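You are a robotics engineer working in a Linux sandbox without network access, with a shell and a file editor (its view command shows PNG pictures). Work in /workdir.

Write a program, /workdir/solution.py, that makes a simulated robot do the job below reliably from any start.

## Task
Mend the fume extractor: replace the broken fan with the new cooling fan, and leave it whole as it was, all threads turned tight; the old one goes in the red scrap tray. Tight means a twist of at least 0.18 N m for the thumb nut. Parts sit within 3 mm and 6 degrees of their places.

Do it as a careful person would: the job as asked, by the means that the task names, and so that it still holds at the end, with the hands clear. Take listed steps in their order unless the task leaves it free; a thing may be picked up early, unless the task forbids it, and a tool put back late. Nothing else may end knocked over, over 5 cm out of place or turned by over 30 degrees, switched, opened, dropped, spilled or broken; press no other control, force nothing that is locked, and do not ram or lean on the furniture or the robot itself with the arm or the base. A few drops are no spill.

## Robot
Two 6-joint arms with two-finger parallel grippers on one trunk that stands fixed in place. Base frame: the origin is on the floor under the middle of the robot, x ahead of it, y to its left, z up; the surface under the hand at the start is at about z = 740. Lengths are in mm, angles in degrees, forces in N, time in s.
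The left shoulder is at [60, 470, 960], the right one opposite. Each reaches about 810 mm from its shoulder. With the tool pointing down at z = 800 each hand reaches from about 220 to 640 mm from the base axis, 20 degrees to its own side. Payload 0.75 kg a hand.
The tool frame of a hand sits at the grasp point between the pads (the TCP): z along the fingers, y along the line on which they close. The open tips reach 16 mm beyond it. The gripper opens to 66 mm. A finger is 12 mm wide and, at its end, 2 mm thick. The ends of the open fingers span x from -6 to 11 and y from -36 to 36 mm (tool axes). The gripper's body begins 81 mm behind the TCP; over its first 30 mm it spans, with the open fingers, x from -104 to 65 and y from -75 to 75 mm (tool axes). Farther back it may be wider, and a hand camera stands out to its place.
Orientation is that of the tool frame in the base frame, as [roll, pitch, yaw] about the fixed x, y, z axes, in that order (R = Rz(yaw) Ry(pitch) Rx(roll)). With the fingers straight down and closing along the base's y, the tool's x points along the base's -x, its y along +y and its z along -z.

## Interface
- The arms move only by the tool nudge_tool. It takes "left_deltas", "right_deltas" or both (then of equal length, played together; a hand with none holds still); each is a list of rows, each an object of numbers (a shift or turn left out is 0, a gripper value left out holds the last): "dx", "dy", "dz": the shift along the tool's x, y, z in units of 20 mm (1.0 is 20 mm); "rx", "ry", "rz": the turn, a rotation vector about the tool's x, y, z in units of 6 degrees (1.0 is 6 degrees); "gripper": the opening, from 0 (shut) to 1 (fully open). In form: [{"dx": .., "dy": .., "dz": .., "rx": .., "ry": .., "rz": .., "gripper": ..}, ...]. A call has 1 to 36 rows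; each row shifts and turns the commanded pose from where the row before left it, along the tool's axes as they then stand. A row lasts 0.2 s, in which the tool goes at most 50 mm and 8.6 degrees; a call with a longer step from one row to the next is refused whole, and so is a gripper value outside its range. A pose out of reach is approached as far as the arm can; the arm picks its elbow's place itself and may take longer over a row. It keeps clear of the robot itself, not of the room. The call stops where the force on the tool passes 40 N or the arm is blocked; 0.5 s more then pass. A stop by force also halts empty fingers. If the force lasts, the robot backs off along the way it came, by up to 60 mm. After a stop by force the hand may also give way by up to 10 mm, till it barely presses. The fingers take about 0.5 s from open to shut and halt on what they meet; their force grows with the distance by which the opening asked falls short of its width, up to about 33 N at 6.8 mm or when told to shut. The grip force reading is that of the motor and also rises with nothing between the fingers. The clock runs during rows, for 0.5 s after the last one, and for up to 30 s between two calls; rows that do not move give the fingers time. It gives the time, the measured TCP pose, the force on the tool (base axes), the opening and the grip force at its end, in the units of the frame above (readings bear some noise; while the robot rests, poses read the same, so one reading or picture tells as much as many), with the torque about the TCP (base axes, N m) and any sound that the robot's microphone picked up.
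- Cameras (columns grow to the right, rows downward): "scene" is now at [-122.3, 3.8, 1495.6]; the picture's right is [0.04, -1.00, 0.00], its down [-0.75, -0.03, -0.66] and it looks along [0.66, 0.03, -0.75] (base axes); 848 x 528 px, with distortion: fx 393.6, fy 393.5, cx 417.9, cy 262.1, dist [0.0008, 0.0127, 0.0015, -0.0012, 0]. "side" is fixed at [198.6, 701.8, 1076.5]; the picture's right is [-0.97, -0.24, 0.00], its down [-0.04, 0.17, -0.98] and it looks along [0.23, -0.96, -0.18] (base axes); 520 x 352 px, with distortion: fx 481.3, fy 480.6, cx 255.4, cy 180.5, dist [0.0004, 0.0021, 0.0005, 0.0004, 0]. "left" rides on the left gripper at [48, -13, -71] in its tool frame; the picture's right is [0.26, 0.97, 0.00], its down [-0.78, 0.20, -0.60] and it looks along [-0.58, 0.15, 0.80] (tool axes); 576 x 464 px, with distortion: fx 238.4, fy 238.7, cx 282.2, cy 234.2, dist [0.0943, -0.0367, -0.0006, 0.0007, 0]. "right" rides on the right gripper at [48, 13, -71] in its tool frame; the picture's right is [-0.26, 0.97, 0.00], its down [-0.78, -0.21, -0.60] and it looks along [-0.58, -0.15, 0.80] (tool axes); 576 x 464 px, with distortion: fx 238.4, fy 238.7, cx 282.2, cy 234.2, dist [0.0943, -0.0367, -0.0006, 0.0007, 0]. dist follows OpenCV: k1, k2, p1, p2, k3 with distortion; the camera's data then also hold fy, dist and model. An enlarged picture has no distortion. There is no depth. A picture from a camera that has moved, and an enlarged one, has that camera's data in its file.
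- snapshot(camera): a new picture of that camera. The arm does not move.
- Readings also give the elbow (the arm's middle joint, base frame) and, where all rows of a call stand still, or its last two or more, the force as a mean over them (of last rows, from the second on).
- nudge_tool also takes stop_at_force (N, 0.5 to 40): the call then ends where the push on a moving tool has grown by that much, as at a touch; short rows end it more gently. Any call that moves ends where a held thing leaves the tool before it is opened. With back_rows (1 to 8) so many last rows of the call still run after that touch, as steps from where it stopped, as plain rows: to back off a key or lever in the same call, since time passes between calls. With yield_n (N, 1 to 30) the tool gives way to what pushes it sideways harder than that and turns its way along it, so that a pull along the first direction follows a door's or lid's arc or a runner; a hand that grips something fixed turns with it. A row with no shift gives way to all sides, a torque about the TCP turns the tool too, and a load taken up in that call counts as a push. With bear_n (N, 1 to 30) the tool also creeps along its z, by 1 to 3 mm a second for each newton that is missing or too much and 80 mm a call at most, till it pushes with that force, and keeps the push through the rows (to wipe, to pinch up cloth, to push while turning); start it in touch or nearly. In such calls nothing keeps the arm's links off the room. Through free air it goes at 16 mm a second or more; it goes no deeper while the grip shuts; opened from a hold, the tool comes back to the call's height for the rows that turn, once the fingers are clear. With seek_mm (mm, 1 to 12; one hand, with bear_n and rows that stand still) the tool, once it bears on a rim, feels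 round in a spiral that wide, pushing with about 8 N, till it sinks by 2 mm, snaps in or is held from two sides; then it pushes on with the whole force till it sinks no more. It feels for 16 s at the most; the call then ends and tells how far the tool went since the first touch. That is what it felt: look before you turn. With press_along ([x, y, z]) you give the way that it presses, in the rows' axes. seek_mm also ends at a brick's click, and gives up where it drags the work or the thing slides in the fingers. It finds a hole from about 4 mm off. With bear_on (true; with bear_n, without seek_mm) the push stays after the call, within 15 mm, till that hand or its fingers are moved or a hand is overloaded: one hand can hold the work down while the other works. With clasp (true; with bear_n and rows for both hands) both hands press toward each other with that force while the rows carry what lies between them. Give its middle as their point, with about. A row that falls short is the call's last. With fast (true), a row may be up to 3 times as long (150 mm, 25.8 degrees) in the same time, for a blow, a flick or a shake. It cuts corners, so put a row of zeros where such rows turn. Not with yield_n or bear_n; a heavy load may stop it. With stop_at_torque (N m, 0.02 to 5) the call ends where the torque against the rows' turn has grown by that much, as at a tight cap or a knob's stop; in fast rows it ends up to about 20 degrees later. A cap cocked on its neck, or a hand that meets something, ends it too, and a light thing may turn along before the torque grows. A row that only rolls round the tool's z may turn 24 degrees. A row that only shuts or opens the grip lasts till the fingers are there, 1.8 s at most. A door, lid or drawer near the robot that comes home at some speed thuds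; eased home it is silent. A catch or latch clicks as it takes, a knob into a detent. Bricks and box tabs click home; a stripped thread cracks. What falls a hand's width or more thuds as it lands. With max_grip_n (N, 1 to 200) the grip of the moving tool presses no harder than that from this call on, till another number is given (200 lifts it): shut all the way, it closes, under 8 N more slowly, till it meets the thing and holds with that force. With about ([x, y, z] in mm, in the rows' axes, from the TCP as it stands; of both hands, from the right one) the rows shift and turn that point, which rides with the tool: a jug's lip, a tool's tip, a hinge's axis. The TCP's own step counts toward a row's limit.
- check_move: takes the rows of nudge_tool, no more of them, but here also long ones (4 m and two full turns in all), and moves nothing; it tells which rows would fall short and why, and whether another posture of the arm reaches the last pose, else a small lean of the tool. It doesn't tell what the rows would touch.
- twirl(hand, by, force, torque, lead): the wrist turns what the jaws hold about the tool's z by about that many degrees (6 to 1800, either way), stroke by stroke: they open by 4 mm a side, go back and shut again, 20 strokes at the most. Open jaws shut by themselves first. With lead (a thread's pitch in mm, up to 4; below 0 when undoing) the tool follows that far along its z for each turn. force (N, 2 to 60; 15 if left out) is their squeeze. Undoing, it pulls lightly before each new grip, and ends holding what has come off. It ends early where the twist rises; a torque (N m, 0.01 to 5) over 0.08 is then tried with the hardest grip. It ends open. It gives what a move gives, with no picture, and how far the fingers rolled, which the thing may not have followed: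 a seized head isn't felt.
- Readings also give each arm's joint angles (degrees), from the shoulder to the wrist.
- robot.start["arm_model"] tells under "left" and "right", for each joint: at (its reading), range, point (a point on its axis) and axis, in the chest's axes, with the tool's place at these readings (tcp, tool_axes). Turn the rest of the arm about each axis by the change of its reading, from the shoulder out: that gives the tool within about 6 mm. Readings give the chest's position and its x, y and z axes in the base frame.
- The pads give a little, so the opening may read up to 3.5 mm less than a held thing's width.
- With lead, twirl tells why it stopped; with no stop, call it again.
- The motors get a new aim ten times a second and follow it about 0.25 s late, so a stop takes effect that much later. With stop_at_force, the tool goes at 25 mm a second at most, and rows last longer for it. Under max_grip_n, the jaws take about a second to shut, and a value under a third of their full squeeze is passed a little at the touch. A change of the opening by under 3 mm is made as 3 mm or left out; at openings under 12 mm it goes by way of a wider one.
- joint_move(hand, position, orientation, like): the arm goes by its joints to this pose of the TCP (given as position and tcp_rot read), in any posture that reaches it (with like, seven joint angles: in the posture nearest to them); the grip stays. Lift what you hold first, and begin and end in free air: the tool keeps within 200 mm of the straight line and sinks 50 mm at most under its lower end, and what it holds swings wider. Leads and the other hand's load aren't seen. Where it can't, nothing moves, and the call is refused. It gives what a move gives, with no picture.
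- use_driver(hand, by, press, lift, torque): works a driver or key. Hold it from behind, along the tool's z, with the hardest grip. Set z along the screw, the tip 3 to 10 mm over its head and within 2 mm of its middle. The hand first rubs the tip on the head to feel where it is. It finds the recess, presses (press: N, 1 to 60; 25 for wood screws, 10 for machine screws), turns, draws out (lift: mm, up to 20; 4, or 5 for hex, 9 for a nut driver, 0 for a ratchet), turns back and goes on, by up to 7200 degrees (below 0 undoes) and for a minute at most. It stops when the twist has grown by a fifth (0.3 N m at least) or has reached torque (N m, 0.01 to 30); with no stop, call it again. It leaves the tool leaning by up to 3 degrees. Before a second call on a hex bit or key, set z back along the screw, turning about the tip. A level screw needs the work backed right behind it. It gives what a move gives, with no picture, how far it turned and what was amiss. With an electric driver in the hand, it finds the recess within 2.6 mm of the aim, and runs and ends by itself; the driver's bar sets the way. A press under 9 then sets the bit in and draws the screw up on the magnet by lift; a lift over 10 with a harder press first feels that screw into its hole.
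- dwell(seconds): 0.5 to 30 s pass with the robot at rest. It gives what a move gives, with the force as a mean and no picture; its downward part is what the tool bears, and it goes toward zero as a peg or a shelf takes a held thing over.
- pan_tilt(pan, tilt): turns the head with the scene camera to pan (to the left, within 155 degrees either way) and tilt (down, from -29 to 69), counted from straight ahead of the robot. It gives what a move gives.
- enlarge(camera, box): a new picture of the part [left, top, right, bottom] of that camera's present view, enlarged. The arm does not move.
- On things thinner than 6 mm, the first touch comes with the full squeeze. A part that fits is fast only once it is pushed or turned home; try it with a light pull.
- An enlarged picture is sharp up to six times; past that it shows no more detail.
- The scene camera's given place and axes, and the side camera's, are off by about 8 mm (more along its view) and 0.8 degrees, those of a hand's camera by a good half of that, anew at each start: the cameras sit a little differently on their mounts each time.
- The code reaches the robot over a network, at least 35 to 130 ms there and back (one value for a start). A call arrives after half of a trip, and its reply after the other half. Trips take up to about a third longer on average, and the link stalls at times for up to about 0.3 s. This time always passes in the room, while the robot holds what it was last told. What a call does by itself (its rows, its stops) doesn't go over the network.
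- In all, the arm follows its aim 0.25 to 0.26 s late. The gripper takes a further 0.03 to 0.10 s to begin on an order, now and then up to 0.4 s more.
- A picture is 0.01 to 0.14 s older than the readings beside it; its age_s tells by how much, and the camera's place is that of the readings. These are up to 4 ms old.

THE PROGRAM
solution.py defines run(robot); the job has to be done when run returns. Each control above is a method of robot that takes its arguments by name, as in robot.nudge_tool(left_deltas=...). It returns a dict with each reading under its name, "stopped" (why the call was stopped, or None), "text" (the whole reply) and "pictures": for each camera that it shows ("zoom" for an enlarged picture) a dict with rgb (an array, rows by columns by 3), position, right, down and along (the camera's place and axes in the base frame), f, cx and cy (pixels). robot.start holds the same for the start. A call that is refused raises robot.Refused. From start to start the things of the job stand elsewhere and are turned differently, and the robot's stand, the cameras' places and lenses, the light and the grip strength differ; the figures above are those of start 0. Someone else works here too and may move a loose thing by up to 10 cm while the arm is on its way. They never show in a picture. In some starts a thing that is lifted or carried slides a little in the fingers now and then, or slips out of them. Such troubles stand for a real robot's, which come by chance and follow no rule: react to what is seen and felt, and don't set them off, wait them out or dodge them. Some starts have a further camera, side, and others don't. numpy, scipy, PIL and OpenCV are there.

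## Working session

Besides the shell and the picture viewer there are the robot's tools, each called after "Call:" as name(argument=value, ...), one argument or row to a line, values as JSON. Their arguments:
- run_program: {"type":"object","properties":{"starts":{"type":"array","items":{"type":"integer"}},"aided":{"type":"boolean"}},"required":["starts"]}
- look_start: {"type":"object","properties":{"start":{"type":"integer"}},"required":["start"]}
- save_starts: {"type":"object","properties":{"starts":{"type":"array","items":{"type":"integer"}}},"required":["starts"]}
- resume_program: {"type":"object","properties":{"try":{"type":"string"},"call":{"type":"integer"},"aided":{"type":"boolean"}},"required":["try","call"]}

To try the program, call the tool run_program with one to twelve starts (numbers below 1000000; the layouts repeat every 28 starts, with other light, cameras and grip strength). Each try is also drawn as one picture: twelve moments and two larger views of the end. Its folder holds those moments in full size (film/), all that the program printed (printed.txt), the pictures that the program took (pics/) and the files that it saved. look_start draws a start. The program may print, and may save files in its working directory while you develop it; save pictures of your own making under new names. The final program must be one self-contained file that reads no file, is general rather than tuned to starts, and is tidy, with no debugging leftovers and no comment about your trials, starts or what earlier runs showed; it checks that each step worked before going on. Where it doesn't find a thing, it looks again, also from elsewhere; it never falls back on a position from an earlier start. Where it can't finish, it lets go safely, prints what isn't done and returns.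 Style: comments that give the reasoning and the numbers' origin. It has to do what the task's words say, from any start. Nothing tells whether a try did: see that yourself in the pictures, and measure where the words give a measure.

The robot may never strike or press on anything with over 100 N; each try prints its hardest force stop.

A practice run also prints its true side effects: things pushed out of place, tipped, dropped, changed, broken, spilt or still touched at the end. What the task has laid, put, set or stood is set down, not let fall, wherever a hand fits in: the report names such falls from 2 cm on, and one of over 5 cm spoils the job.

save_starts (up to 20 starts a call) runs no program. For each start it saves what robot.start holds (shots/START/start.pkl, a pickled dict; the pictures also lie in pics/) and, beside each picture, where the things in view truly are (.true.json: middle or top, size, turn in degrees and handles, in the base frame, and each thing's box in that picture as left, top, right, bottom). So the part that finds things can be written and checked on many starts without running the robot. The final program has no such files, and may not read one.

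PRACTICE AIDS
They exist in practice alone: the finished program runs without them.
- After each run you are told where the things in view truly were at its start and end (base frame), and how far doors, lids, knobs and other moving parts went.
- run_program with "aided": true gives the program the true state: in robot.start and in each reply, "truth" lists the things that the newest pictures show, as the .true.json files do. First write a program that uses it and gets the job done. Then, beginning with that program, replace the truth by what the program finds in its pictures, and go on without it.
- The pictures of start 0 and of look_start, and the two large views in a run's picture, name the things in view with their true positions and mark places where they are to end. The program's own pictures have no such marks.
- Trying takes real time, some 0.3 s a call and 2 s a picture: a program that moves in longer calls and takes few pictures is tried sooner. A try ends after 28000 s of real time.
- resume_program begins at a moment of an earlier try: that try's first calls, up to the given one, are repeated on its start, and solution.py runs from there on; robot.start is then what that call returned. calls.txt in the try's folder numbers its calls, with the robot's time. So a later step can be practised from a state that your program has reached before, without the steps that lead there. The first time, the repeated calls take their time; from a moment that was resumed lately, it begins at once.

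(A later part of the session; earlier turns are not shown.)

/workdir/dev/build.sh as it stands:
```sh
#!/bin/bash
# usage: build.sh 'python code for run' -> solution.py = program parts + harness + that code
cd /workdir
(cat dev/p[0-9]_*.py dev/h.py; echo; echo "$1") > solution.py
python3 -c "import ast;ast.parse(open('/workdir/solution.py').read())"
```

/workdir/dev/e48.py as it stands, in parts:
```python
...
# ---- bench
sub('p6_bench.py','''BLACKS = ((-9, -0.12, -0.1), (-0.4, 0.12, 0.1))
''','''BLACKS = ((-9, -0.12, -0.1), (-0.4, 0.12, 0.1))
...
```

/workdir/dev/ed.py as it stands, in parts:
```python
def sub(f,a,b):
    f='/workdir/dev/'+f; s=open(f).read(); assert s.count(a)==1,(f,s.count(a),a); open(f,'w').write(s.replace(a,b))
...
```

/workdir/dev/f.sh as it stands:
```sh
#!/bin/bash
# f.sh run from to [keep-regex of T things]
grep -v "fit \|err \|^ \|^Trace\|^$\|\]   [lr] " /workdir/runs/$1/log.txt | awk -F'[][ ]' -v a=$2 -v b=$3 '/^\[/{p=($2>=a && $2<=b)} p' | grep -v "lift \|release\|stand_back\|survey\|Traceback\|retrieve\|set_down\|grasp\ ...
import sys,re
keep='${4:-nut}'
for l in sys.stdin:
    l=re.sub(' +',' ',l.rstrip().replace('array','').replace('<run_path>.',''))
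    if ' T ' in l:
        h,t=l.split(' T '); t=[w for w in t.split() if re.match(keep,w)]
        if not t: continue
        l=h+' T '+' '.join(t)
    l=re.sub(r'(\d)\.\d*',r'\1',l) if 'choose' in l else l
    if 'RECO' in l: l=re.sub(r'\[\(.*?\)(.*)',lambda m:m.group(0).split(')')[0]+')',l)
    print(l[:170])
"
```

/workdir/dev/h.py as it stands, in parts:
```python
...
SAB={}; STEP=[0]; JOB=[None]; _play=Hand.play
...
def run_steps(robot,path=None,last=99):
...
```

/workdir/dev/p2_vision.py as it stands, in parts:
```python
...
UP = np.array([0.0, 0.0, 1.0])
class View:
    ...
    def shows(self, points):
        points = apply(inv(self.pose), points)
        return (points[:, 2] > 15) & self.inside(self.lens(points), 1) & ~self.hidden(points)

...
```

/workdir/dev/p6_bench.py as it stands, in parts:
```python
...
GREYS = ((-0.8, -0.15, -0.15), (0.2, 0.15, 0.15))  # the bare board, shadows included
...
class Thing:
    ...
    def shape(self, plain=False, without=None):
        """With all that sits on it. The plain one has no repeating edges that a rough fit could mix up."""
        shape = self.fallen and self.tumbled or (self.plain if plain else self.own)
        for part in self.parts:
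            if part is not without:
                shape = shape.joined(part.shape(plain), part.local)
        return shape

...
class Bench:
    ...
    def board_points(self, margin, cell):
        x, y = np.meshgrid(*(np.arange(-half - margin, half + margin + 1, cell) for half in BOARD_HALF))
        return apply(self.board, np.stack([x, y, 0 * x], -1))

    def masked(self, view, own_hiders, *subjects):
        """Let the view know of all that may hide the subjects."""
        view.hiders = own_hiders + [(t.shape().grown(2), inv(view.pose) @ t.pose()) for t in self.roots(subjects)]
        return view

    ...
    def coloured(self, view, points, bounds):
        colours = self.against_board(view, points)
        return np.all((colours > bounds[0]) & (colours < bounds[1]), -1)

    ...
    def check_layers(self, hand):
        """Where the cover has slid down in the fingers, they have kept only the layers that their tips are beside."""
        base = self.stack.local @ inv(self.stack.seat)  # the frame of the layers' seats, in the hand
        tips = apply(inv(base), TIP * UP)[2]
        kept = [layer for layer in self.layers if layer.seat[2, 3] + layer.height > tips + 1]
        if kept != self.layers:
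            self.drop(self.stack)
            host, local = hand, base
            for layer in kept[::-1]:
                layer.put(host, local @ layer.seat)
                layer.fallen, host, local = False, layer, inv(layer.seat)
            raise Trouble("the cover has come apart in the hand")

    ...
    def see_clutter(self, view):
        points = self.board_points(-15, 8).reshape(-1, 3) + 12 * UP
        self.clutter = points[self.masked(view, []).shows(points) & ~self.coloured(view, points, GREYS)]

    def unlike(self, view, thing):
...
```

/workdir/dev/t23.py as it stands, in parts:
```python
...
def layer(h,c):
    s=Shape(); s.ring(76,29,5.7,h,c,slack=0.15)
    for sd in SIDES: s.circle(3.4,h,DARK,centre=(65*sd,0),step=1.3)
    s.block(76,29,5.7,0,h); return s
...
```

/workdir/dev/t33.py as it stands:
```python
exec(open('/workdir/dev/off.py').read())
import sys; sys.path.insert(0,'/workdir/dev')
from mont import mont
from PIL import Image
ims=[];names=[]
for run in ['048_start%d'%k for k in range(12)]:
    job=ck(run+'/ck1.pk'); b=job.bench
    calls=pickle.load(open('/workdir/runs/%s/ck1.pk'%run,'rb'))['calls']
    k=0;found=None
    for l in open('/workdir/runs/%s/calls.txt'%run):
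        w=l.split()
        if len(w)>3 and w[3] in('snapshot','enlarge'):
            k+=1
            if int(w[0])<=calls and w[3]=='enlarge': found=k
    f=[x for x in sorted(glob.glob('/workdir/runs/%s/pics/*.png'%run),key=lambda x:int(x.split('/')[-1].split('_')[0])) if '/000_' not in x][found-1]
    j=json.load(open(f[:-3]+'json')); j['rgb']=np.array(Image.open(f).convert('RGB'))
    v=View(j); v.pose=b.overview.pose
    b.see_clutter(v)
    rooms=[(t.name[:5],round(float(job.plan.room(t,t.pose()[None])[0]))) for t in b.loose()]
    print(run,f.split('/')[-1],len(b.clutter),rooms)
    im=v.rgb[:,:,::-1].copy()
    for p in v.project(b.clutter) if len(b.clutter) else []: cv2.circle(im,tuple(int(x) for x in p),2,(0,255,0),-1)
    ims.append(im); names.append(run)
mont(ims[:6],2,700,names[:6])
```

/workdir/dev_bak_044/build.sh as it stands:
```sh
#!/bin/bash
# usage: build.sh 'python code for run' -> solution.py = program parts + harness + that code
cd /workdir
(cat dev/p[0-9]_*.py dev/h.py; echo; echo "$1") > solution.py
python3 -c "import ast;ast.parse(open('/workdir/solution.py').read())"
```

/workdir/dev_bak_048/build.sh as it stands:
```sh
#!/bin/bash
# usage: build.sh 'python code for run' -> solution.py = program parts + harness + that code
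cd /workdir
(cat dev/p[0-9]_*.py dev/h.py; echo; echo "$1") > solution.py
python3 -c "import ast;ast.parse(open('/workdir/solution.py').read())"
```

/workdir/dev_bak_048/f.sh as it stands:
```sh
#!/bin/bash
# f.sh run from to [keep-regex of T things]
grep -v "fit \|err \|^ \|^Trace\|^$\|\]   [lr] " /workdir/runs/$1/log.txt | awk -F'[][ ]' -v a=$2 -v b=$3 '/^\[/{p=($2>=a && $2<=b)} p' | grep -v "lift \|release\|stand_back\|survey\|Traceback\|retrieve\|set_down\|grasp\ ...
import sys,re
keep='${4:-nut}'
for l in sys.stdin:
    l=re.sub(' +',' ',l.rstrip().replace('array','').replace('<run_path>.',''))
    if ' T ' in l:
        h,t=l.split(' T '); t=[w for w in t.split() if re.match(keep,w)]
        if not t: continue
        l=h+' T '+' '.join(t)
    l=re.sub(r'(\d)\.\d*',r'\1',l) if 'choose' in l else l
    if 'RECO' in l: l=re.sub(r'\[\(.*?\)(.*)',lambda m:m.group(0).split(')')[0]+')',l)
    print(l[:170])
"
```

View /workdir/pics/a.png

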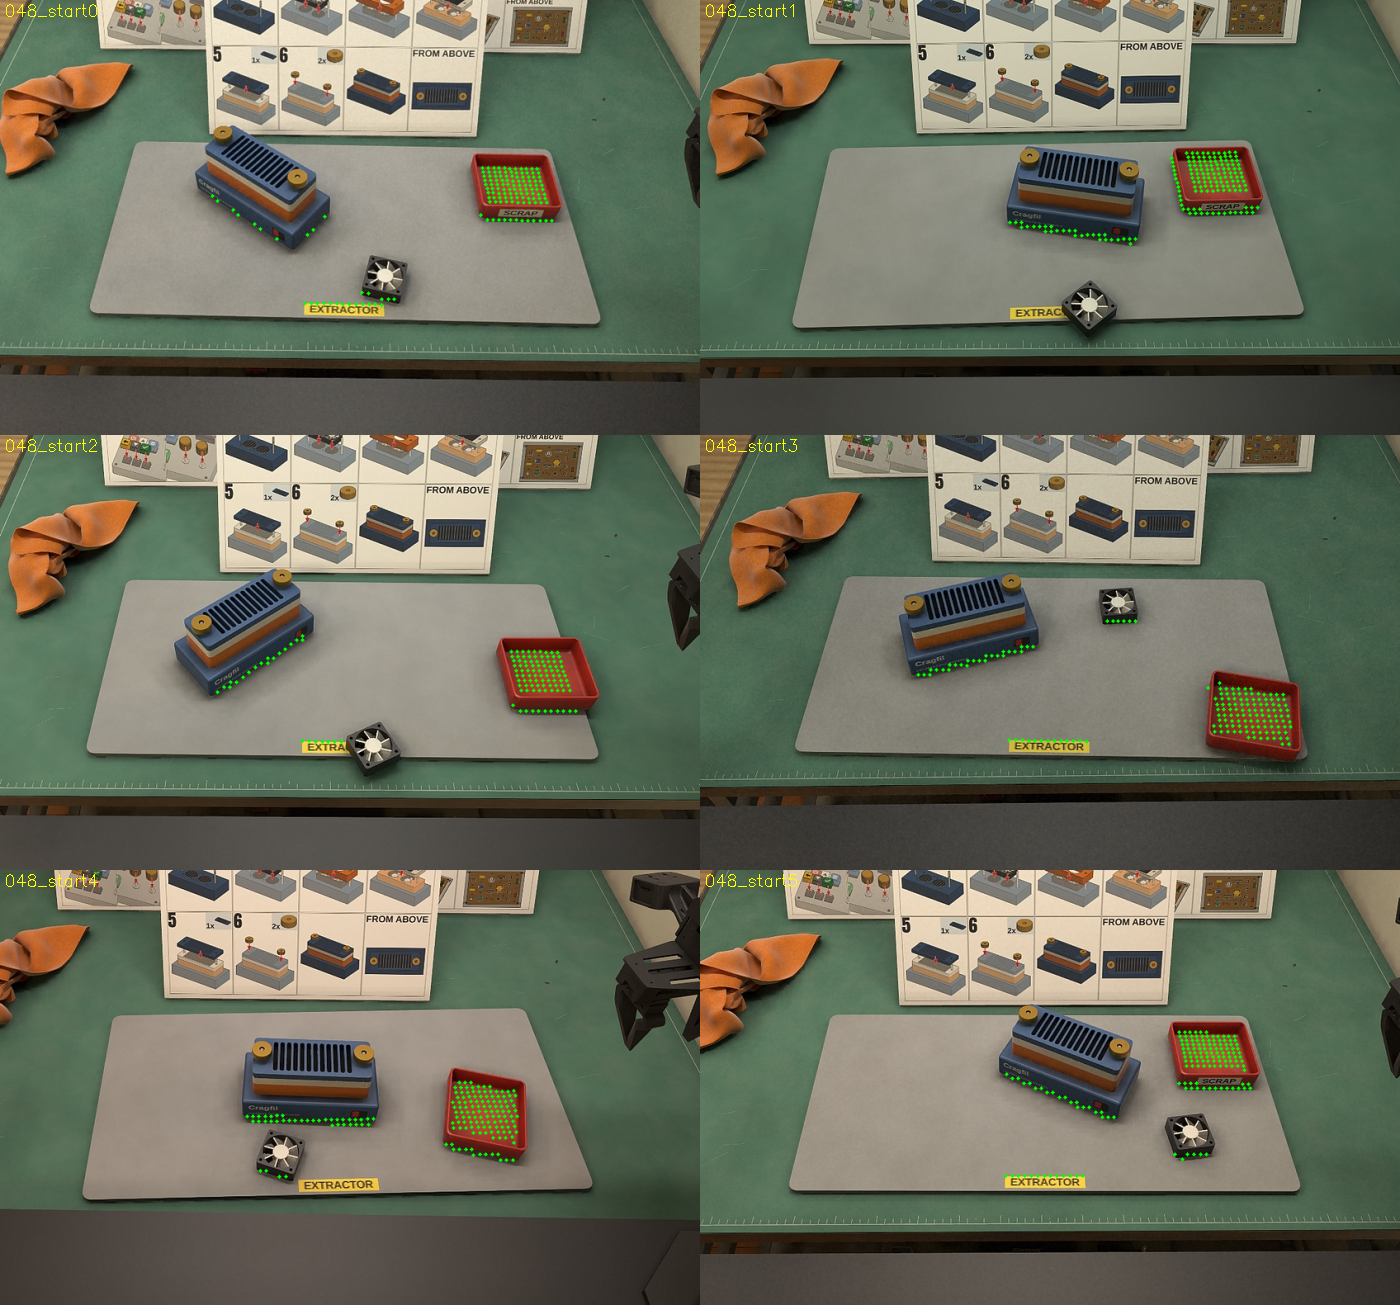

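```bash
cd /workdir/dev; cat ed.py; cat > e49.py <<'E'
from ed import *
sub('p6_bench.py','''        points = self.board_points(-15, 8).reshape(-1, 3) + 12 * UP
        self.clutter = points[self.masked(view, []).shows(points) & ~self.coloured(view, points, GREYS)]
''','''        """Note where the board should show but doesn't. Strips under 18 mm wide are fringes of known things, or its label."""
        points = self.board_points(-10, 6)
        odd = self.masked(view, []).shows(points.reshape(-1, 3)).reshape(points.shape[:2]) & ~self.coloured(view, points, GREYS)
        self.clutter = points[cv2.morphologyEx(odd.astype(np.uint8), cv2.MORPH_OPEN, np.ones((3, 3)), borderValue=0) > 0]
''')
sub('p6_bench.py','''if layer.seat[2, 3] + layer.height > tips + 1]
''','''if layer.seat[2, 3] + layer.height > tips + 1] or self.layers[:1]
''')
E
python3 e49.py; python3 t33.py
```

```text
def sub(f,a,b):
    f='/workdir/dev/'+f; s=open(f).read(); assert s.count(a)==1,(f,s.count(a),a); open(f,'w').write(s.replace(a,b))
def cut(f,a,b,new):
    f='/workdir/dev/'+f; s=open(f).read(); i=s.index(a); j=s.index(b,i) if b else len(s); open(f,'w').write(s[:i]+new+s[j:])
048_start0 020_zoom.png 51 [('extra', 81), ('scrap', 141), ('new f', 6)]
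048_start1 020_zoom.png 0 [('extra', 61), ('scrap', 61), ('new f', 0)]
048_start2 020_zoom.png 27 [('extra', 128), ('scrap', 0), ('new f', 0)]
048_start3 020_zoom.png 51 [('extra', 98), ('scrap', 0), ('new f', 97)]
048_start4 022_zoom.png 0 [('extra', 28), ('scrap', 89), ('new f', 29)]
048_start5 020_zoom.png 51 [('extra', 53), ('scrap', 54), ('new f', 58)]
048_start6 020_zoom.png 51 [('extra', 19), ('scrap', 87), ('new f', 0)]
048_start7 020_zoom.png 51 [('extra', 118), ('scrap', 76), ('new f', 76)]
048_start8 020_zoom.png 51 [('extra', 64), ('scrap', 196), ('new f', 29)]
048_start9 020_zoom.png 0 [('extra', 49), ('scrap', 77), ('new f', 48)]
048_start10 020_zoom.png 51 [('extra', 85), ('scrap', 0), ('new f', 0)]
048_start11 020_zoom.png 0 [('extra', 78), ('scrap', 0), ('new f', 115)]
```

```bash
cd /workdir/dev; sed -i 's/points = self.board_points(-10, 6)/points = self.board_points(-16, 6)/' p6_bench.py; python3 t33.py
cat > x4.txt <<'E'
def run(robot):
    g=np.random.default_rng(int(abs(robot.start['left_position'][0])*10+abs(robot.start['right_position'][1])*1000+np.asarray(robot.start['pictures']['scene']['rgb']).sum()%1000))
    k,n=((4,45),(8,60))[g.integers(2)]; SAB[k]=int(g.integers(2,n))
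    print(SAB); run_steps(robot,None,9)
E
./build.sh 'def run(robot): run_steps(robot)'
```

```text
048_start0 020_zoom.png 0 [('extra', 91), ('scrap', 141), ('new f', 91)]
048_start1 020_zoom.png 0 [('extra', 61), ('scrap', 61), ('new f', 0)]
048_start2 020_zoom.png 0 [('extra', 164), ('scrap', 0), ('new f', 0)]
048_start3 020_zoom.png 0 [('extra', 98), ('scrap', 0), ('new f', 97)]
048_start4 022_zoom.png 0 [('extra', 28), ('scrap', 89), ('new f', 29)]
048_start5 020_zoom.png 0 [('extra', 53), ('scrap', 54), ('new f', 58)]
048_start6 020_zoom.png 0 [('extra', 42), ('scrap', 87), ('new f', 0)]
048_start7 020_zoom.png 0 [('extra', 127), ('scrap', 76), ('new f', 76)]
048_start8 020_zoom.png 0 [('extra', 64), ('scrap', 204), ('new f', 63)]
048_start9 020_zoom.png 0 [('extra', 49), ('scrap', 77), ('new f', 48)]
048_start10 020_zoom.png 0 [('extra', 157), ('scrap', 0), ('new f', 0)]
048_start11 020_zoom.png 0 [('extra', 78), ('scrap', 0), ('new f', 115)]
```

Call:
run_program(
  starts=[96,97,98,99,100,101,102,103,104,105,106,107],
  aided=true,
)

```text
start 96: the program ran to its end; ended at 820 s after 515 calls; force stops 0; side effects: none; picture: runs/049_start96/film.png
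truly, at the start (base frame, mm): fume extractor base middle [451.0, 63.0, 797.0], turned -97.0 degrees; cooling fan middle [489.0, -198.0, 758.0], turned 47.0 degrees; fan shroud middle [451.0, 63.0, 800.0], turned -97.0 degrees; carbon filter middle [451.0, 63.0, 818.0], turned -97.0 degrees; intake grille middle [451.0, 63.0, 830.0], turned -97.0 degrees; thumb nut middle [459.0, 127.0, 842.0], turned -97.0 degrees; thumb nut middle [443.0, -2.0, 842.0], turned -97.0 degrees; red scrap tray top [505.0, -300.0, 752.0], turned -89.0 degrees; grey parts board middle [440.0, -56.0, 744.0], turned -89.0 degrees; red scrap tray middle [505.0, -300.0, 763.0], turned -89.0 degrees
truly, at the end (base frame, mm): fume extractor base middle [450.0, 62.0, 797.0], turned -97.0 degrees; cooling fan middle [448.0, 37.0, 798.0], turned 83.0 degrees; fan shroud middle [451.0, 62.0, 800.0], turned -97.0 degrees; carbon filter middle [451.0, 62.0, 818.0], turned -97.0 degrees; intake grille middle [451.0, 62.0, 830.0], turned -97.0 degrees; thumb nut middle [458.0, 126.0, 842.0], turned -27.0 degrees; thumb nut middle [443.0, -3.0, 842.0], turned -18.0 degrees; broken fan middle [507.0, -300.0, 762.0], turned -164.0 degrees; red scrap tray top [505.0, -300.0, 752.0], turned -89.0 degrees; red scrap tray middle [505.0, -300.0, 763.0], turned -89.0 degrees; orange cloth middle [654.0, 427.0, 766.0], its own corners [[540.0, 469.0, 741.0], [680.0, 443.0, 741.0], [796.0, 349.0, 741.0], [598.0, 468.0, 800.0]], 19% lying open
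all done 515

start 97: the program ran to its end; ended at 866 s after 536 calls; force stops 0; side effects: none; picture: runs/049_start97/film.png
truly, at the start (base frame, mm): fume extractor base middle [426.0, -14.0, 797.0], turned -82.0 degrees; cooling fan middle [458.0, -181.0, 758.0], turned 63.0 degrees; fan shroud middle [426.0, -14.0, 800.0], turned -82.0 degrees; carbon filter middle [426.0, -14.0, 818.0], turned -82.0 degrees; intake grille middle [426.0, -14.0, 830.0], turned -82.0 degrees; thumb nut middle [418.0, 51.0, 842.0], turned -82.0 degrees; thumb nut middle [435.0, -78.0, 842.0], turned -82.0 degrees; red scrap tray top [505.0, -285.0, 752.0], turned -90.0 degrees; grey parts board middle [445.0, -40.0, 744.0], turned -90.0 degrees; red scrap tray middle [505.0, -285.0, 763.0], turned -90.0 degrees; fume extractor leaflet middle [715.0, -65.0, 873.0], turned -89.0 degrees
truly, at the end (base frame, mm): fume extractor base middle [421.0, -12.0, 797.0], turned -79.0 degrees; cooling fan middle [426.0, -36.0, 798.0], turned 101.0 degrees; fan shroud middle [422.0, -12.0, 800.0], turned -79.0 degrees; carbon filter middle [422.0, -12.0, 818.0], turned -79.0 degrees; intake grille middle [422.0, -12.0, 830.0], turned -79.0 degrees; thumb nut middle [409.0, 52.0, 842.0], turned 80.0 degrees; thumb nut middle [434.0, -75.0, 842.0], turned 125.0 degrees; broken fan middle [510.0, -285.0, 762.0], turned -150.0 degrees; red scrap tray top [505.0, -285.0, 752.0], turned -90.0 degrees; red scrap tray middle [505.0, -285.0, 763.0], turned -90.0 degrees; orange cloth middle [654.0, 427.0, 766.0], its own corners [[540.0, 469.0, 741.0], [680.0, 443.0, 741.0], [796.0, 349.0, 741.0], [598.0, 468.0, 800.0]], 19% lying open
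all done 536

start 98: the program ran to its end; ended at 900 s after 557 calls; force stops 0; side effects: none; picture: runs/049_start98/film.png
truly, at the start (base frame, mm): fume extractor base middle [481.0, 97.0, 797.0], turned 5.0 degrees; cooling fan middle [524.0, -121.0, 756.0], turned 145.0 degrees; fan shroud middle [481.0, 97.0, 800.0], turned 5.0 degrees; carbon filter middle [481.0, 97.0, 818.0], turned 5.0 degrees; intake grille middle [481.0, 97.0, 830.0], turned 5.0 degrees; thumb nut middle [416.0, 91.0, 842.0], turned 5.0 degrees; thumb nut middle [546.0, 102.0, 842.0], turned 5.0 degrees; red scrap tray top [673.0, -178.0, 752.0], turned 165.0 degrees; grey parts board middle [555.0, 74.0, 744.0], turned -45.0 degrees; red scrap tray middle [673.0, -178.0, 763.0], turned 165.0 degrees
truly, at the end (base frame, mm): fume extractor base middle [483.0, 99.0, 797.0], turned 6.0 degrees; cooling fan middle [509.0, 101.0, 798.0], turned -85.0 degrees; fan shroud middle [483.0, 99.0, 800.0], turned 6.0 degrees; carbon filter middle [484.0, 99.0, 818.0], turned 6.0 degrees; intake grille middle [484.0, 99.0, 830.0], turned 5.0 degrees; thumb nut middle [419.0, 93.0, 842.0], turned 90.0 degrees; thumb nut middle [548.0, 106.0, 842.0], turned -178.0 degrees; broken fan middle [674.0, -179.0, 762.0], turned 106.0 degrees; red scrap tray top [673.0, -181.0, 752.0], turned 166.0 degrees; orange cloth middle [373.0, 552.0, 766.0], its own corners [[263.0, 501.0, 741.0], [380.0, 582.0, 741.0], [528.0, 597.0, 741.0], [304.0, 541.0, 800.0]], 19% lying open
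all done 557

start 99: the program ran to its end; ended at 892 s after 563 calls; force stops 0; side effects: none; picture: runs/049_start99/film.png
truly, at the start (base frame, mm): fume extractor base middle [414.0, 89.0, 797.0], turned -134.0 degrees; cooling fan middle [293.0, -117.0, 758.0], turned 36.0 degrees; fan shroud middle [414.0, 89.0, 800.0], turned -134.0 degrees; carbon filter middle [414.0, 89.0, 818.0], turned -134.0 degrees; intake grille middle [414.0, 89.0, 830.0], turned -134.0 degrees; thumb nut middle [460.0, 136.0, 842.0], turned -134.0 degrees; thumb nut middle [369.0, 43.0, 842.0], turned -134.0 degrees; red scrap tray top [505.0, -285.0, 752.0], turned -90.0 degrees; grey parts board middle [445.0, -40.0, 744.0], turned -90.0 degrees; red scrap tray middle [505.0, -285.0, 763.0], turned -90.0 degrees
truly, at the end (base frame, mm): fume extractor base middle [414.0, 89.0, 797.0], turned -133.0 degrees; cooling fan middle [397.0, 71.0, 798.0], turned -43.0 degrees; fan shroud middle [414.0, 88.0, 800.0], turned -133.0 degrees; carbon filter middle [415.0, 90.0, 818.0], turned -133.0 degrees; intake grille middle [415.0, 90.0, 830.0], turned -133.0 degrees; thumb nut middle [459.0, 137.0, 842.0], turned 12.0 degrees; thumb nut middle [370.0, 42.0, 842.0], turned -68.0 degrees; broken fan middle [499.0, -284.0, 762.0], turned -150.0 degrees; red scrap tray top [505.0, -285.0, 752.0], turned -90.0 degrees; red scrap tray middle [505.0, -285.0, 763.0], turned -90.0 degrees; orange cloth middle [654.0, 427.0, 766.0], its own corners [[540.0, 469.0, 741.0], [680.0, 443.0, 741.0], [796.0, 349.0, 741.0], [598.0, 468.0, 800.0]], 19% lying open; grey parts board middle [445.0, -40.0, 744.0], turned -90.0 degrees
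all done 563

start 100: the program ran to its end; ended at 925 s after 573 calls; force stops 0; side effects: none; picture: runs/049_start100/film.png
truly, at the start (base frame, mm): fume extractor base middle [480.0, -95.0, 797.0], turned -67.0 degrees; cooling fan middle [343.0, -135.0, 758.0], turned 0.0 degrees; fan shroud middle [480.0, -95.0, 800.0], turned -67.0 degrees; carbon filter middle [480.0, -95.0, 818.0], turned -67.0 degrees; intake grille middle [480.0, -95.0, 830.0], turned -67.0 degrees; thumb nut middle [455.0, -35.0, 842.0], turned -67.0 degrees; thumb nut middle [505.0, -155.0, 842.0], turned -67.0 degrees; red scrap tray top [409.0, -282.0, 752.0], turned 139.0 degrees; red scrap tray middle [409.0, -282.0, 763.0], turned 139.0 degrees; grey parts board middle [490.0, -47.0, 744.0], turned -89.0 degrees
truly, at the end (base frame, mm): fume extractor base middle [479.0, -93.0, 797.0], turned -67.0 degrees; cooling fan middle [489.0, -116.0, 798.0], turned -67.0 degrees; fan shroud middle [479.0, -92.0, 800.0], turned -67.0 degrees; carbon filter middle [479.0, -92.0, 818.0], turned -67.0 degrees; intake grille middle [479.0, -92.0, 830.0], turned -67.0 degrees; thumb nut middle [453.0, -33.0, 842.0], turned -151.0 degrees; thumb nut middle [504.0, -153.0, 842.0], turned -42.0 degrees; broken fan middle [410.0, -282.0, 762.0], turned -145.0 degrees; red scrap tray top [409.0, -282.0, 752.0], turned 139.0 degrees; red scrap tray middle [409.0, -282.0, 763.0], turned 139.0 degrees
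(75) Try 1 failed, since the right hand was stopped: stopped in row 21 (right hand): the held thing left the tool; the commanded pose is now the measured one.
The thumb nut has slipped out of the hand.
all done 573

start 101: the program ran to its end; ended at 831 s after 533 calls; force stops 0; side effects: none; picture: runs/049_start101/film.png
truly, at the start (base frame, mm): fume extractor base middle [410.0, -45.0, 797.0], turned -37.0 degrees; cooling fan middle [309.0, -208.0, 758.0], turned 50.0 degrees; fan shroud middle [410.0, -45.0, 800.0], turned -37.0 degrees; carbon filter middle [410.0, -45.0, 818.0], turned -37.0 degrees; intake grille middle [410.0, -45.0, 830.0], turned -37.0 degrees; thumb nut middle [359.0, -6.0, 842.0], turned -37.0 degrees; thumb nut middle [462.0, -85.0, 842.0], turned -37.0 degrees; red scrap tray top [460.0, -342.0, 752.0], turned -90.0 degrees; grey parts board middle [399.0, -98.0, 744.0], turned -90.0 degrees; red scrap tray middle [460.0, -342.0, 763.0], turned -90.0 degrees; fume extractor leaflet middle [664.0, -76.0, 873.0], turned -90.0 degrees
truly, at the end (base frame, mm): fume extractor base middle [417.0, -50.0, 797.0], turned -39.0 degrees; cooling fan middle [437.0, -67.0, 798.0], turned 141.0 degrees; fan shroud middle [418.0, -51.0, 800.0], turned -39.0 degrees; carbon filter middle [418.0, -51.0, 818.0], turned -39.0 degrees; intake grille middle [418.0, -51.0, 830.0], turned -39.0 degrees; thumb nut middle [366.0, -10.0, 842.0], turned -118.0 degrees; thumb nut middle [468.0, -91.0, 842.0], turned 120.0 degrees; broken fan middle [461.0, -347.0, 762.0], turned -166.0 degrees; red scrap tray top [460.0, -342.0, 752.0], turned -90.0 degrees; red scrap tray middle [460.0, -342.0, 763.0], turned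 -90.0 degrees; orange cloth middle [604.0, 427.0, 766.0], its own corners [[490.0, 469.0, 741.0], [630.0, 443.0, 741.0], [746.0, 349.0, 741.0], [548.0, 468.0, 800.0]], 19% lying open; grey parts board middle [399.0, -98.0, 744.0], turned -90.0 degrees
all done 533

start 102: the program ran to its end; ended at 868 s after 565 calls; force stops 0; side effects: none; picture: runs/049_start102/film.png
truly, at the start (base frame, mm): fume extractor base middle [471.0, -80.0, 797.0], turned -107.0 degrees; cooling fan middle [336.0, -162.0, 758.0], turned -168.0 degrees; fan shroud middle [471.0, -80.0, 800.0], turned -107.0 degrees; carbon filter middle [471.0, -80.0, 818.0], turned -107.0 degrees; intake grille middle [471.0, -80.0, 830.0], turned -107.0 degrees; thumb nut middle [490.0, -18.0, 842.0], turned -107.0 degrees; thumb nut middle [451.0, -142.0, 842.0], turned -107.0 degrees; red scrap tray top [455.0, -324.0, 752.0], turned 113.0 degrees; red scrap tray middle [455.0, -324.0, 763.0], turned 113.0 degrees; grey parts board middle [438.0, -118.0, 744.0], turned -89.0 degrees; fume extractor leaflet middle [711.0, -95.0, 873.0], turned -89.0 degrees
truly, at the end (base frame, mm): fume extractor base middle [471.0, -86.0, 797.0], turned -107.0 degrees; cooling fan middle [463.0, -110.0, 798.0], turned -107.0 degrees; fan shroud middle [470.0, -86.0, 800.0], turned -107.0 degrees; carbon filter middle [470.0, -86.0, 818.0], turned -107.0 degrees; intake grille middle [470.0, -86.0, 830.0], turned -107.0 degrees; thumb nut middle [490.0, -24.0, 842.0], turned 63.0 degrees; thumb nut middle [452.0, -148.0, 842.0], turned 43.0 degrees; broken fan middle [457.0, -324.0, 762.0], turned -157.0 degrees; red scrap tray top [455.0, -324.0, 752.0], turned 113.0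 degrees; red scrap tray middle [455.0, -324.0, 763.0], turned 113.0 degrees; grey parts board middle [438.0, -118.0, 744.0], turned -89.0 degrees; orange cloth middle [654.0, 377.0, 766.0], its own corners [[540.0, 419.0, 741.0], [680.0, 393.0, 741.0], [796.0, 299.0, 741.0], [598.0, 418.0, 800.0]], 19% lying open
all done 565

start 103: the program ran to its end; ended at 832 s after 518 calls; force stops 0; side effects: none; picture: runs/049_start103/film.png
truly, at the start (base frame, mm): fume extractor base middle [408.0, -42.0, 797.0], turned -111.0 degrees; cooling fan middle [309.0, -230.0, 758.0], turned 122.0 degrees; fan shroud middle [408.0, -42.0, 800.0], turned -111.0 degrees; carbon filter middle [408.0, -42.0, 818.0], turned -111.0 degrees; intake grille middle [408.0, -42.0, 830.0], turned -111.0 degrees; thumb nut middle [432.0, 19.0, 842.0], turned -111.0 degrees; thumb nut middle [385.0, -102.0, 842.0], turned -111.0 degrees; red scrap tray top [346.0, -364.0, 752.0], turned 169.0 degrees; grey parts board middle [380.0, -88.0, 744.0], turned -89.0 degrees; red scrap tray middle [346.0, -364.0, 763.0], turned 169.0 degrees; fume extractor leaflet middle [651.0, -62.0, 873.0], turned -90.0 degrees
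truly, at the end (base frame, mm): fume extractor base middle [407.0, -44.0, 797.0], turned -111.0 degrees; cooling fan middle [398.0, -68.0, 798.0], turned 159.0 degrees; fan shroud middle [407.0, -43.0, 800.0], turned -111.0 degrees; carbon filter middle [407.0, -44.0, 818.0], turned -111.0 degrees; intake grille middle [407.0, -43.0, 830.0], turned -111.0 degrees; thumb nut middle [430.0, 17.0, 842.0], turned 46.0 degrees; thumb nut middle [384.0, -105.0, 842.0], turned -28.0 degrees; broken fan middle [336.0, -360.0, 762.0], turned -160.0 degrees; red scrap tray top [346.0, -364.0, 752.0], turned 169.0 degrees; red scrap tray middle [346.0, -364.0, 763.0], turned 169.0 degrees; orange cloth middle [604.0, 377.0, 766.0], its own corners [[490.0, 419.0, 741.0], [630.0, 393.0, 741.0], [746.0, 299.0, 741.0], [548.0, 418.0, 800.0]], 19% lying open; grey parts board middle [379.0, -88.0, 744.0], turned -89.0 degrees
all done 518

start 104: the program ran to its end; ended at 905 s after 536 calls; force stops 0; side effects: none; picture: runs/049_start104/film.png
truly, at the start (base frame, mm): fume extractor base middle [405.0, 4.0, 797.0], turned -105.0 degrees; cooling fan middle [332.0, -156.0, 758.0], turned 112.0 degrees; fan shroud middle [405.0, 4.0, 800.0], turned -105.0 degrees; carbon filter middle [405.0, 4.0, 818.0], turned -105.0 degrees; intake grille middle [405.0, 4.0, 830.0], turned -105.0 degrees; thumb nut middle [421.0, 67.0, 842.0], turned -105.0 degrees; thumb nut middle [389.0, -59.0, 842.0], turned -105.0 degrees; red scrap tray top [393.0, -320.0, 752.0], turned 175.0 degrees; grey parts board middle [439.0, -53.0, 744.0], turned -88.0 degrees; red scrap tray middle [393.0, -320.0, 763.0], turned 175.0 degrees; fume extractor leaflet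 middle [715.0, -40.0, 873.0], turned -90.0 degrees
truly, at the end (base frame, mm): fume extractor base middle [385.0, 3.0, 797.0], turned -109.0 degrees; cooling fan middle [377.0, -21.0, 798.0], turned -19.0 degrees; fan shroud middle [386.0, 4.0, 800.0], turned -109.0 degrees; carbon filter middle [386.0, 4.0, 818.0], turned -109.0 degrees; intake grille middle [386.0, 4.0, 830.0], turned -109.0 degrees; thumb nut middle [406.0, 65.0, 842.0], turned -10.0 degrees; thumb nut middle [364.0, -58.0, 842.0], turned -115.0 degrees; broken fan middle [384.0, -320.0, 762.0], turned -156.0 degrees; red scrap tray top [393.0, -320.0, 752.0], turned 175.0 degrees; red scrap tray middle [393.0, -320.0, 763.0], turned 175.0 degrees; orange cloth middle [654.0, 427.0, 766.0], its own corners [[540.0, 469.0, 741.0], [680.0, 443.0, 741.0], [796.0, 349.0, 741.0], [598.0, 468.0, 800.0]], 19% lying open; grey parts board middle [439.0, -53.0, 744.0], turned -88.0 degrees
(390) Try 1 failed, since the thumb nut is not where it was.
all done 536

start 105: the program ran to its end; ended at 328 s after 155 calls; force stops 0; side effects: none; picture: runs/049_start105/film.png
truly, at the start (base frame, mm): fume extractor base middle [496.0, 93.0, 797.0], turned -18.0 degrees; cooling fan middle [452.0, -41.0, 757.0], turned -26.0 degrees; fan shroud middle [496.0, 93.0, 800.0], turned -18.0 degrees; carbon filter middle [496.0, 93.0, 818.0], turned -18.0 degrees; intake grille middle [496.0, 93.0, 830.0], turned -18.0 degrees; thumb nut middle [434.0, 113.0, 842.0], turned -18.0 degrees; thumb nut middle [558.0, 74.0, 842.0], turned -18.0 degrees; red scrap tray top [608.0, -130.0, 752.0], turned 83.0 degrees; grey parts board middle [484.0, 145.0, 744.0], turned -45.0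 degrees; fume extractor leaflet middle [691.0, 313.0, 873.0], turned -44.0 degrees
truly, at the end (base frame, mm): fume extractor base middle [383.0, 115.0, 797.0], turned -35.0 degrees; cooling fan middle [363.0, 130.0, 798.0], turned -35.0 degrees; cooling fan middle [451.0, -41.0, 757.0], turned -26.0 degrees; fan shroud middle [461.0, 255.0, 760.0], turned 45.0 degrees; carbon filter middle [461.0, 255.0, 778.0], turned 45.0 degrees; intake grille middle [461.0, 255.0, 790.0], turned 45.0 degrees; thumb nut middle [362.0, 270.0, 755.0], turned 54.0 degrees; thumb nut middle [504.0, 187.0, 755.0], turned 157.0 degrees; broken fan middle [404.0, 100.0, 798.0], turned -35.0 degrees; red scrap tray top [608.0, -130.0, 752.0], turned 83.0 degrees; orange cloth middle [302.0, 623.0, 766.0], its own corners [[192.0, 572.0, 741.0], [309.0, 653.0, 741.0], [457.0, 668.0, 741.0], [233.0, 612.0, 800.0]], 19% lying open; grey parts board middle [484.0, 145.0, 744.0], turned -45.0 degrees; fume extractor leaflet middle [691.0, 313.0, 873.0], turned -44.0 degrees; keypad leaflet middle [671.0, 643.0, 873.0], turned -45.0 degrees
(149) Try 1 failed, since no hand can bring the broken fan to its place.
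(150) Try 2 failed, since no hand can bring the broken fan to its place.
(151) Try 3 failed, since no hand can bring the broken fan to its place.
(152) Try 4 failed, since no hand can bring the broken fan to its place.
(153) Try 5 failed, since no hand can bring the broken fan to its place.
(154) Try 6 failed, since no hand can bring the broken fan to its place.
(155) Try 7 failed, since no hand can bring the broken fan to its place.
FAILED 6 put the broken fan in the scrap tray 155 Trouble('7 tries failed')
extractor[365 119 748 145] scrap[ 587 -127  748   82] cover[ 444  260  748 -135] new[437 -35 742  65] broken[386 104 788 145] sound[344 134 788 145] thumb[486 192 748 -45] thumb[ 345  275  748 -104]

start 106: the program ran to its end; ended at 818 s after 513 calls; force stops 0; side effects: none; picture: runs/049_start106/film.png
truly, at the start (base frame, mm): fume extractor base middle [442.0, -82.0, 797.0], turned -51.0 degrees; cooling fan middle [313.0, -246.0, 758.0], turned -23.0 degrees; fan shroud middle [442.0, -82.0, 800.0], turned -51.0 degrees; carbon filter middle [442.0, -82.0, 818.0], turned -51.0 degrees; intake grille middle [442.0, -82.0, 830.0], turned -51.0 degrees; thumb nut middle [401.0, -31.0, 842.0], turned -51.0 degrees; thumb nut middle [483.0, -132.0, 842.0], turned -51.0 degrees; red scrap tray top [461.0, -334.0, 752.0], turned -89.0 degrees; red scrap tray middle [461.0, -334.0, 763.0], turned -89.0 degrees; grey parts board middle [397.0, -90.0, 744.0], turned -89.0 degrees; fume extractor leaflet middle [665.0, -90.0, 873.0], turned -90.0 degrees
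truly, at the end (base frame, mm): fume extractor base middle [444.0, -83.0, 797.0], turned -51.0 degrees; cooling fan middle [460.0, -103.0, 798.0], turned 39.0 degrees; fan shroud middle [444.0, -84.0, 800.0], turned -51.0 degrees; carbon filter middle [443.0, -83.0, 818.0], turned -51.0 degrees; intake grille middle [443.0, -83.0, 830.0], turned -51.0 degrees; thumb nut middle [403.0, -32.0, 842.0], turned -8.0 degrees; thumb nut middle [485.0, -134.0, 842.0], turned 106.0 degrees; broken fan middle [462.0, -333.0, 762.0], turned -164.0 degrees; red scrap tray top [461.0, -334.0, 752.0], turned -89.0 degrees; red scrap tray middle [461.0, -334.0, 763.0], turned -89.0 degrees; orange cloth middle [604.0, 377.0, 766.0], its own corners [[490.0, 419.0, 741.0], [630.0, 393.0, 741.0], [746.0, 299.0, 741.0], [548.0, 418.0, 800.0]], 19% lying open; grey parts board middle [397.0, -90.0, 744.0], turned -89.0 degrees
all done 513

start 107: the program ran to its end; ended at 954 s after 584 calls; force stops 0; side effects: none; picture: runs/049_start107/film.png
truly, at the start (base frame, mm): fume extractor base middle [421.0, 7.0, 797.0], turned -77.0 degrees; cooling fan middle [305.0, -115.0, 758.0], turned 70.0 degrees; fan shroud middle [421.0, 7.0, 800.0], turned -77.0 degrees; carbon filter middle [421.0, 7.0, 818.0], turned -77.0 degrees; intake grille middle [421.0, 7.0, 830.0], turned -77.0 degrees; thumb nut middle [406.0, 70.0, 842.0], turned -77.0 degrees; thumb nut middle [436.0, -56.0, 842.0], turned -77.0 degrees; red scrap tray top [503.0, -285.0, 752.0], turned -91.0 degrees; grey parts board middle [447.0, -39.0, 744.0], turned -91.0 degrees
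truly, at the end (base frame, mm): fume extractor base middle [425.0, 17.0, 797.0], turned -74.0 degrees; cooling fan middle [432.0, -7.0, 798.0], turned 16.0 degrees; fan shroud middle [425.0, 16.0, 800.0], turned -74.0 degrees; carbon filter middle [426.0, 16.0, 818.0], turned -74.0 degrees; intake grille middle [426.0, 16.0, 830.0], turned -74.0 degrees; thumb nut middle [407.0, 79.0, 842.0], turned 72.0 degrees; thumb nut middle [443.0, -45.0, 842.0], turned -99.0 degrees; broken fan middle [507.0, -289.0, 762.0], turned -135.0 degrees; red scrap tray top [503.0, -285.0, 752.0], turned -91.0 degrees; red scrap tray middle [503.0, -285.0, 763.0], turned -91.0 degrees; orange cloth middle [654.0, 427.0, 766.0], its own corners [[540.0, 469.0, 741.0], [680.0, 443.0, 741.0], [796.0, 349.0, 741.0], [598.0, 468.0, 800.0]], 19% lying open
(256) Try 1 failed, since the thumb nut is not where it was.
all done 584
```

View /workdir/runs/049_start105/film.png

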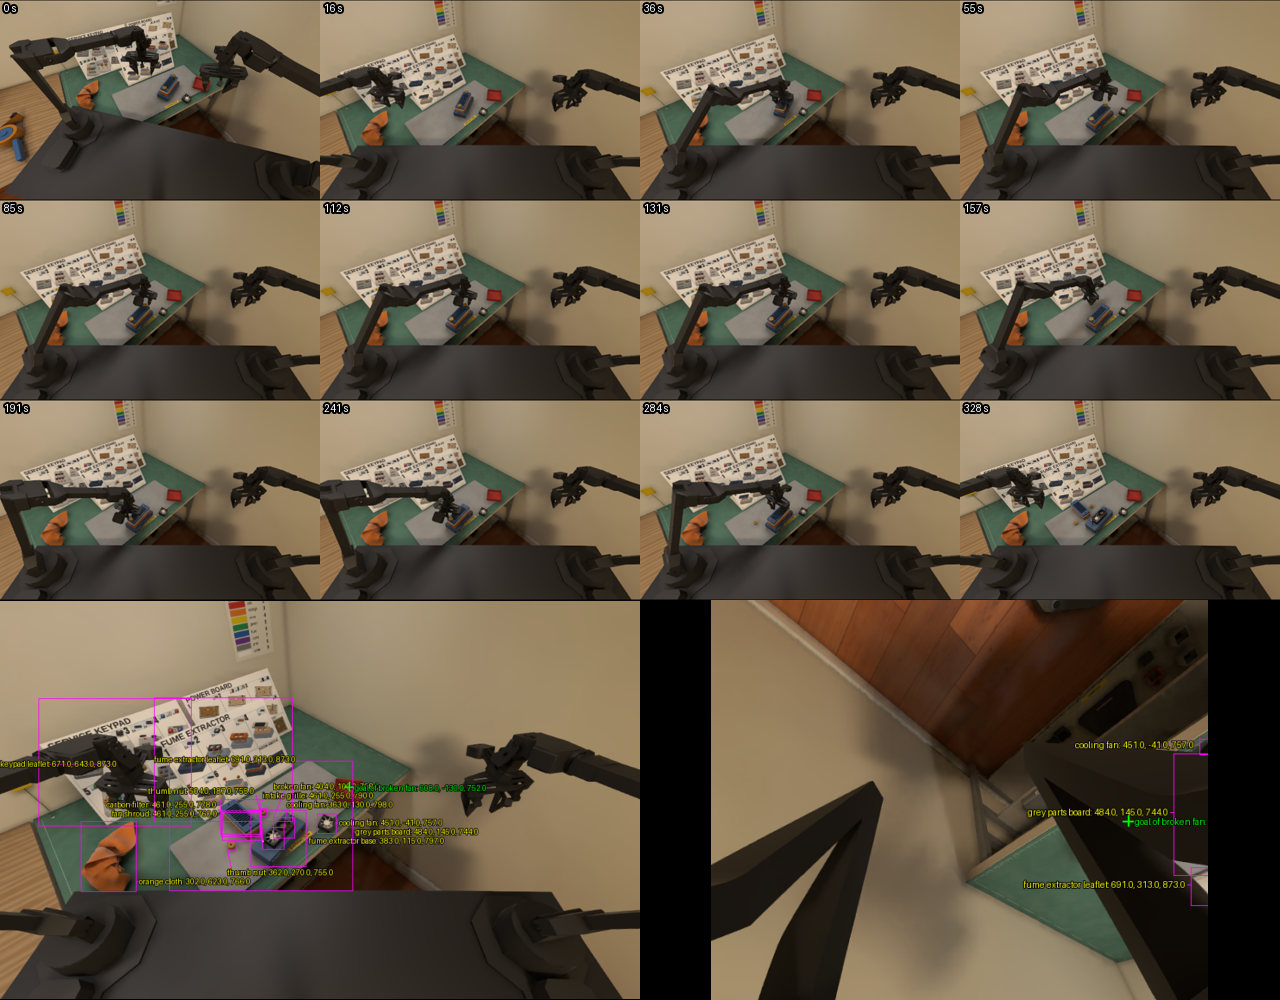

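```bash
cd /workdir/dev; ./f.sh 049_start105 0 150 'zzz' | head -40; ls /workdir/runs | grep -E "start(21|49|77|105|14|42|70|98)$"
```

```text
[0 0] STEP 0 find the things
[10 12] fingers None [ 49. -13.1 -71.8 -31. -23.6 71.5]
[14 19] fingers None [ 44.1 14.2 -64.6 -25.8 -33. 101.2]
[18 26] DONE extractor[479 98 748 162] scrap[ 587 -126 748 82] cover[479 98 788 162] new[436 -35 744 65] thumb[541 78 835 162] thumb[417 117 835 162]
[18 26] CK 1@18
[18 26] STEP 1 bring the extractor within reach
[18 26] working [370. 120. 142.4]
[18 26] slide
[29 48] working [366.6 116.8 142.9]
[30 50] DONE extractor[367 117 748 143] scrap[ 587 -126 748 82] cover[367 117 788 143] new[436 -35 744 65] thumb[418 78 835 143] thumb[315 156 835 143]
[30 50] CK 2@30
[30 50] STEP 2 take off the first nut
[34 57] LIFT 0.0 [0. 0.]
[37 65] LIFT 0.8 [ 0. -0.]
[41 75] LIFT 1.9 [ 0.2 -0.3]
[45 85] LIFT 2.4 [ 0.2 -0.2]
[49 94] LIFT 3.3 [ 0.3 -0.4]
[52 103] LIFT 3.7 [ 0.3 -0.4]
[55 112] LIFT 4.8 [ 0.4 -0.5]
[59 121] LIFT 5.5 [ 0.4 -0.6]
[63 131] LIFT 5.6 [ 0.4 -0.6]
[66 140] LIFT 5.4 [ 0.3 -0.4]
[70 147] load [-1. 0.1 23.9] tilt 2
[71 149] choose thumb nut ('left', 'lean -2', [([489, 187 , 748 , -45])])
[74 158] load [ 0.1 0. 23.5] tilt 1
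[80 164] DONE extractor[366 118 748 145] scrap[ 587 -126 748 82] cover[366 118 788 145] new[436 -35 744 65] thumb[489 188 748 -45] thumb[313 155 835 145]
[80 164] CK 3@80
[80 164] STEP 3 take off the second nut
[84 172] LIFT 0.0 [-0.1 -0.1]
[87 180] LIFT 0.4 [-0.1 -0.1]
[91 189] LIFT 1.2 [-0. -0.1]
[94 198] LIFT 1.8 [-0. -0.1]
[98 207] LIFT 2.7 [-0.1 -0.1]
[101 215] LIFT 3.3 [-0. -0.1]
[105 224] LIFT 4.5 [ 0. -0.2]
[109 234] LIFT 5.4 [ 0. -0.2]
[111 241] LIFT 5.8 [-0. -0.]
[114 249] LIFT 5.5 [-0.1 0. ]
[118 256] load [ 0.1 0.2 22.6] tilt 1
[119 258] choose thumb nut ('left', 'lean 1', [([ 348, 272, 748 , -105])])
004_start14
037_start14
039_start14
039_start21
040_start14
040_start21
040_start42
040_start49
041_start14
041_start42
041_start70
049_start105
049_start98
```

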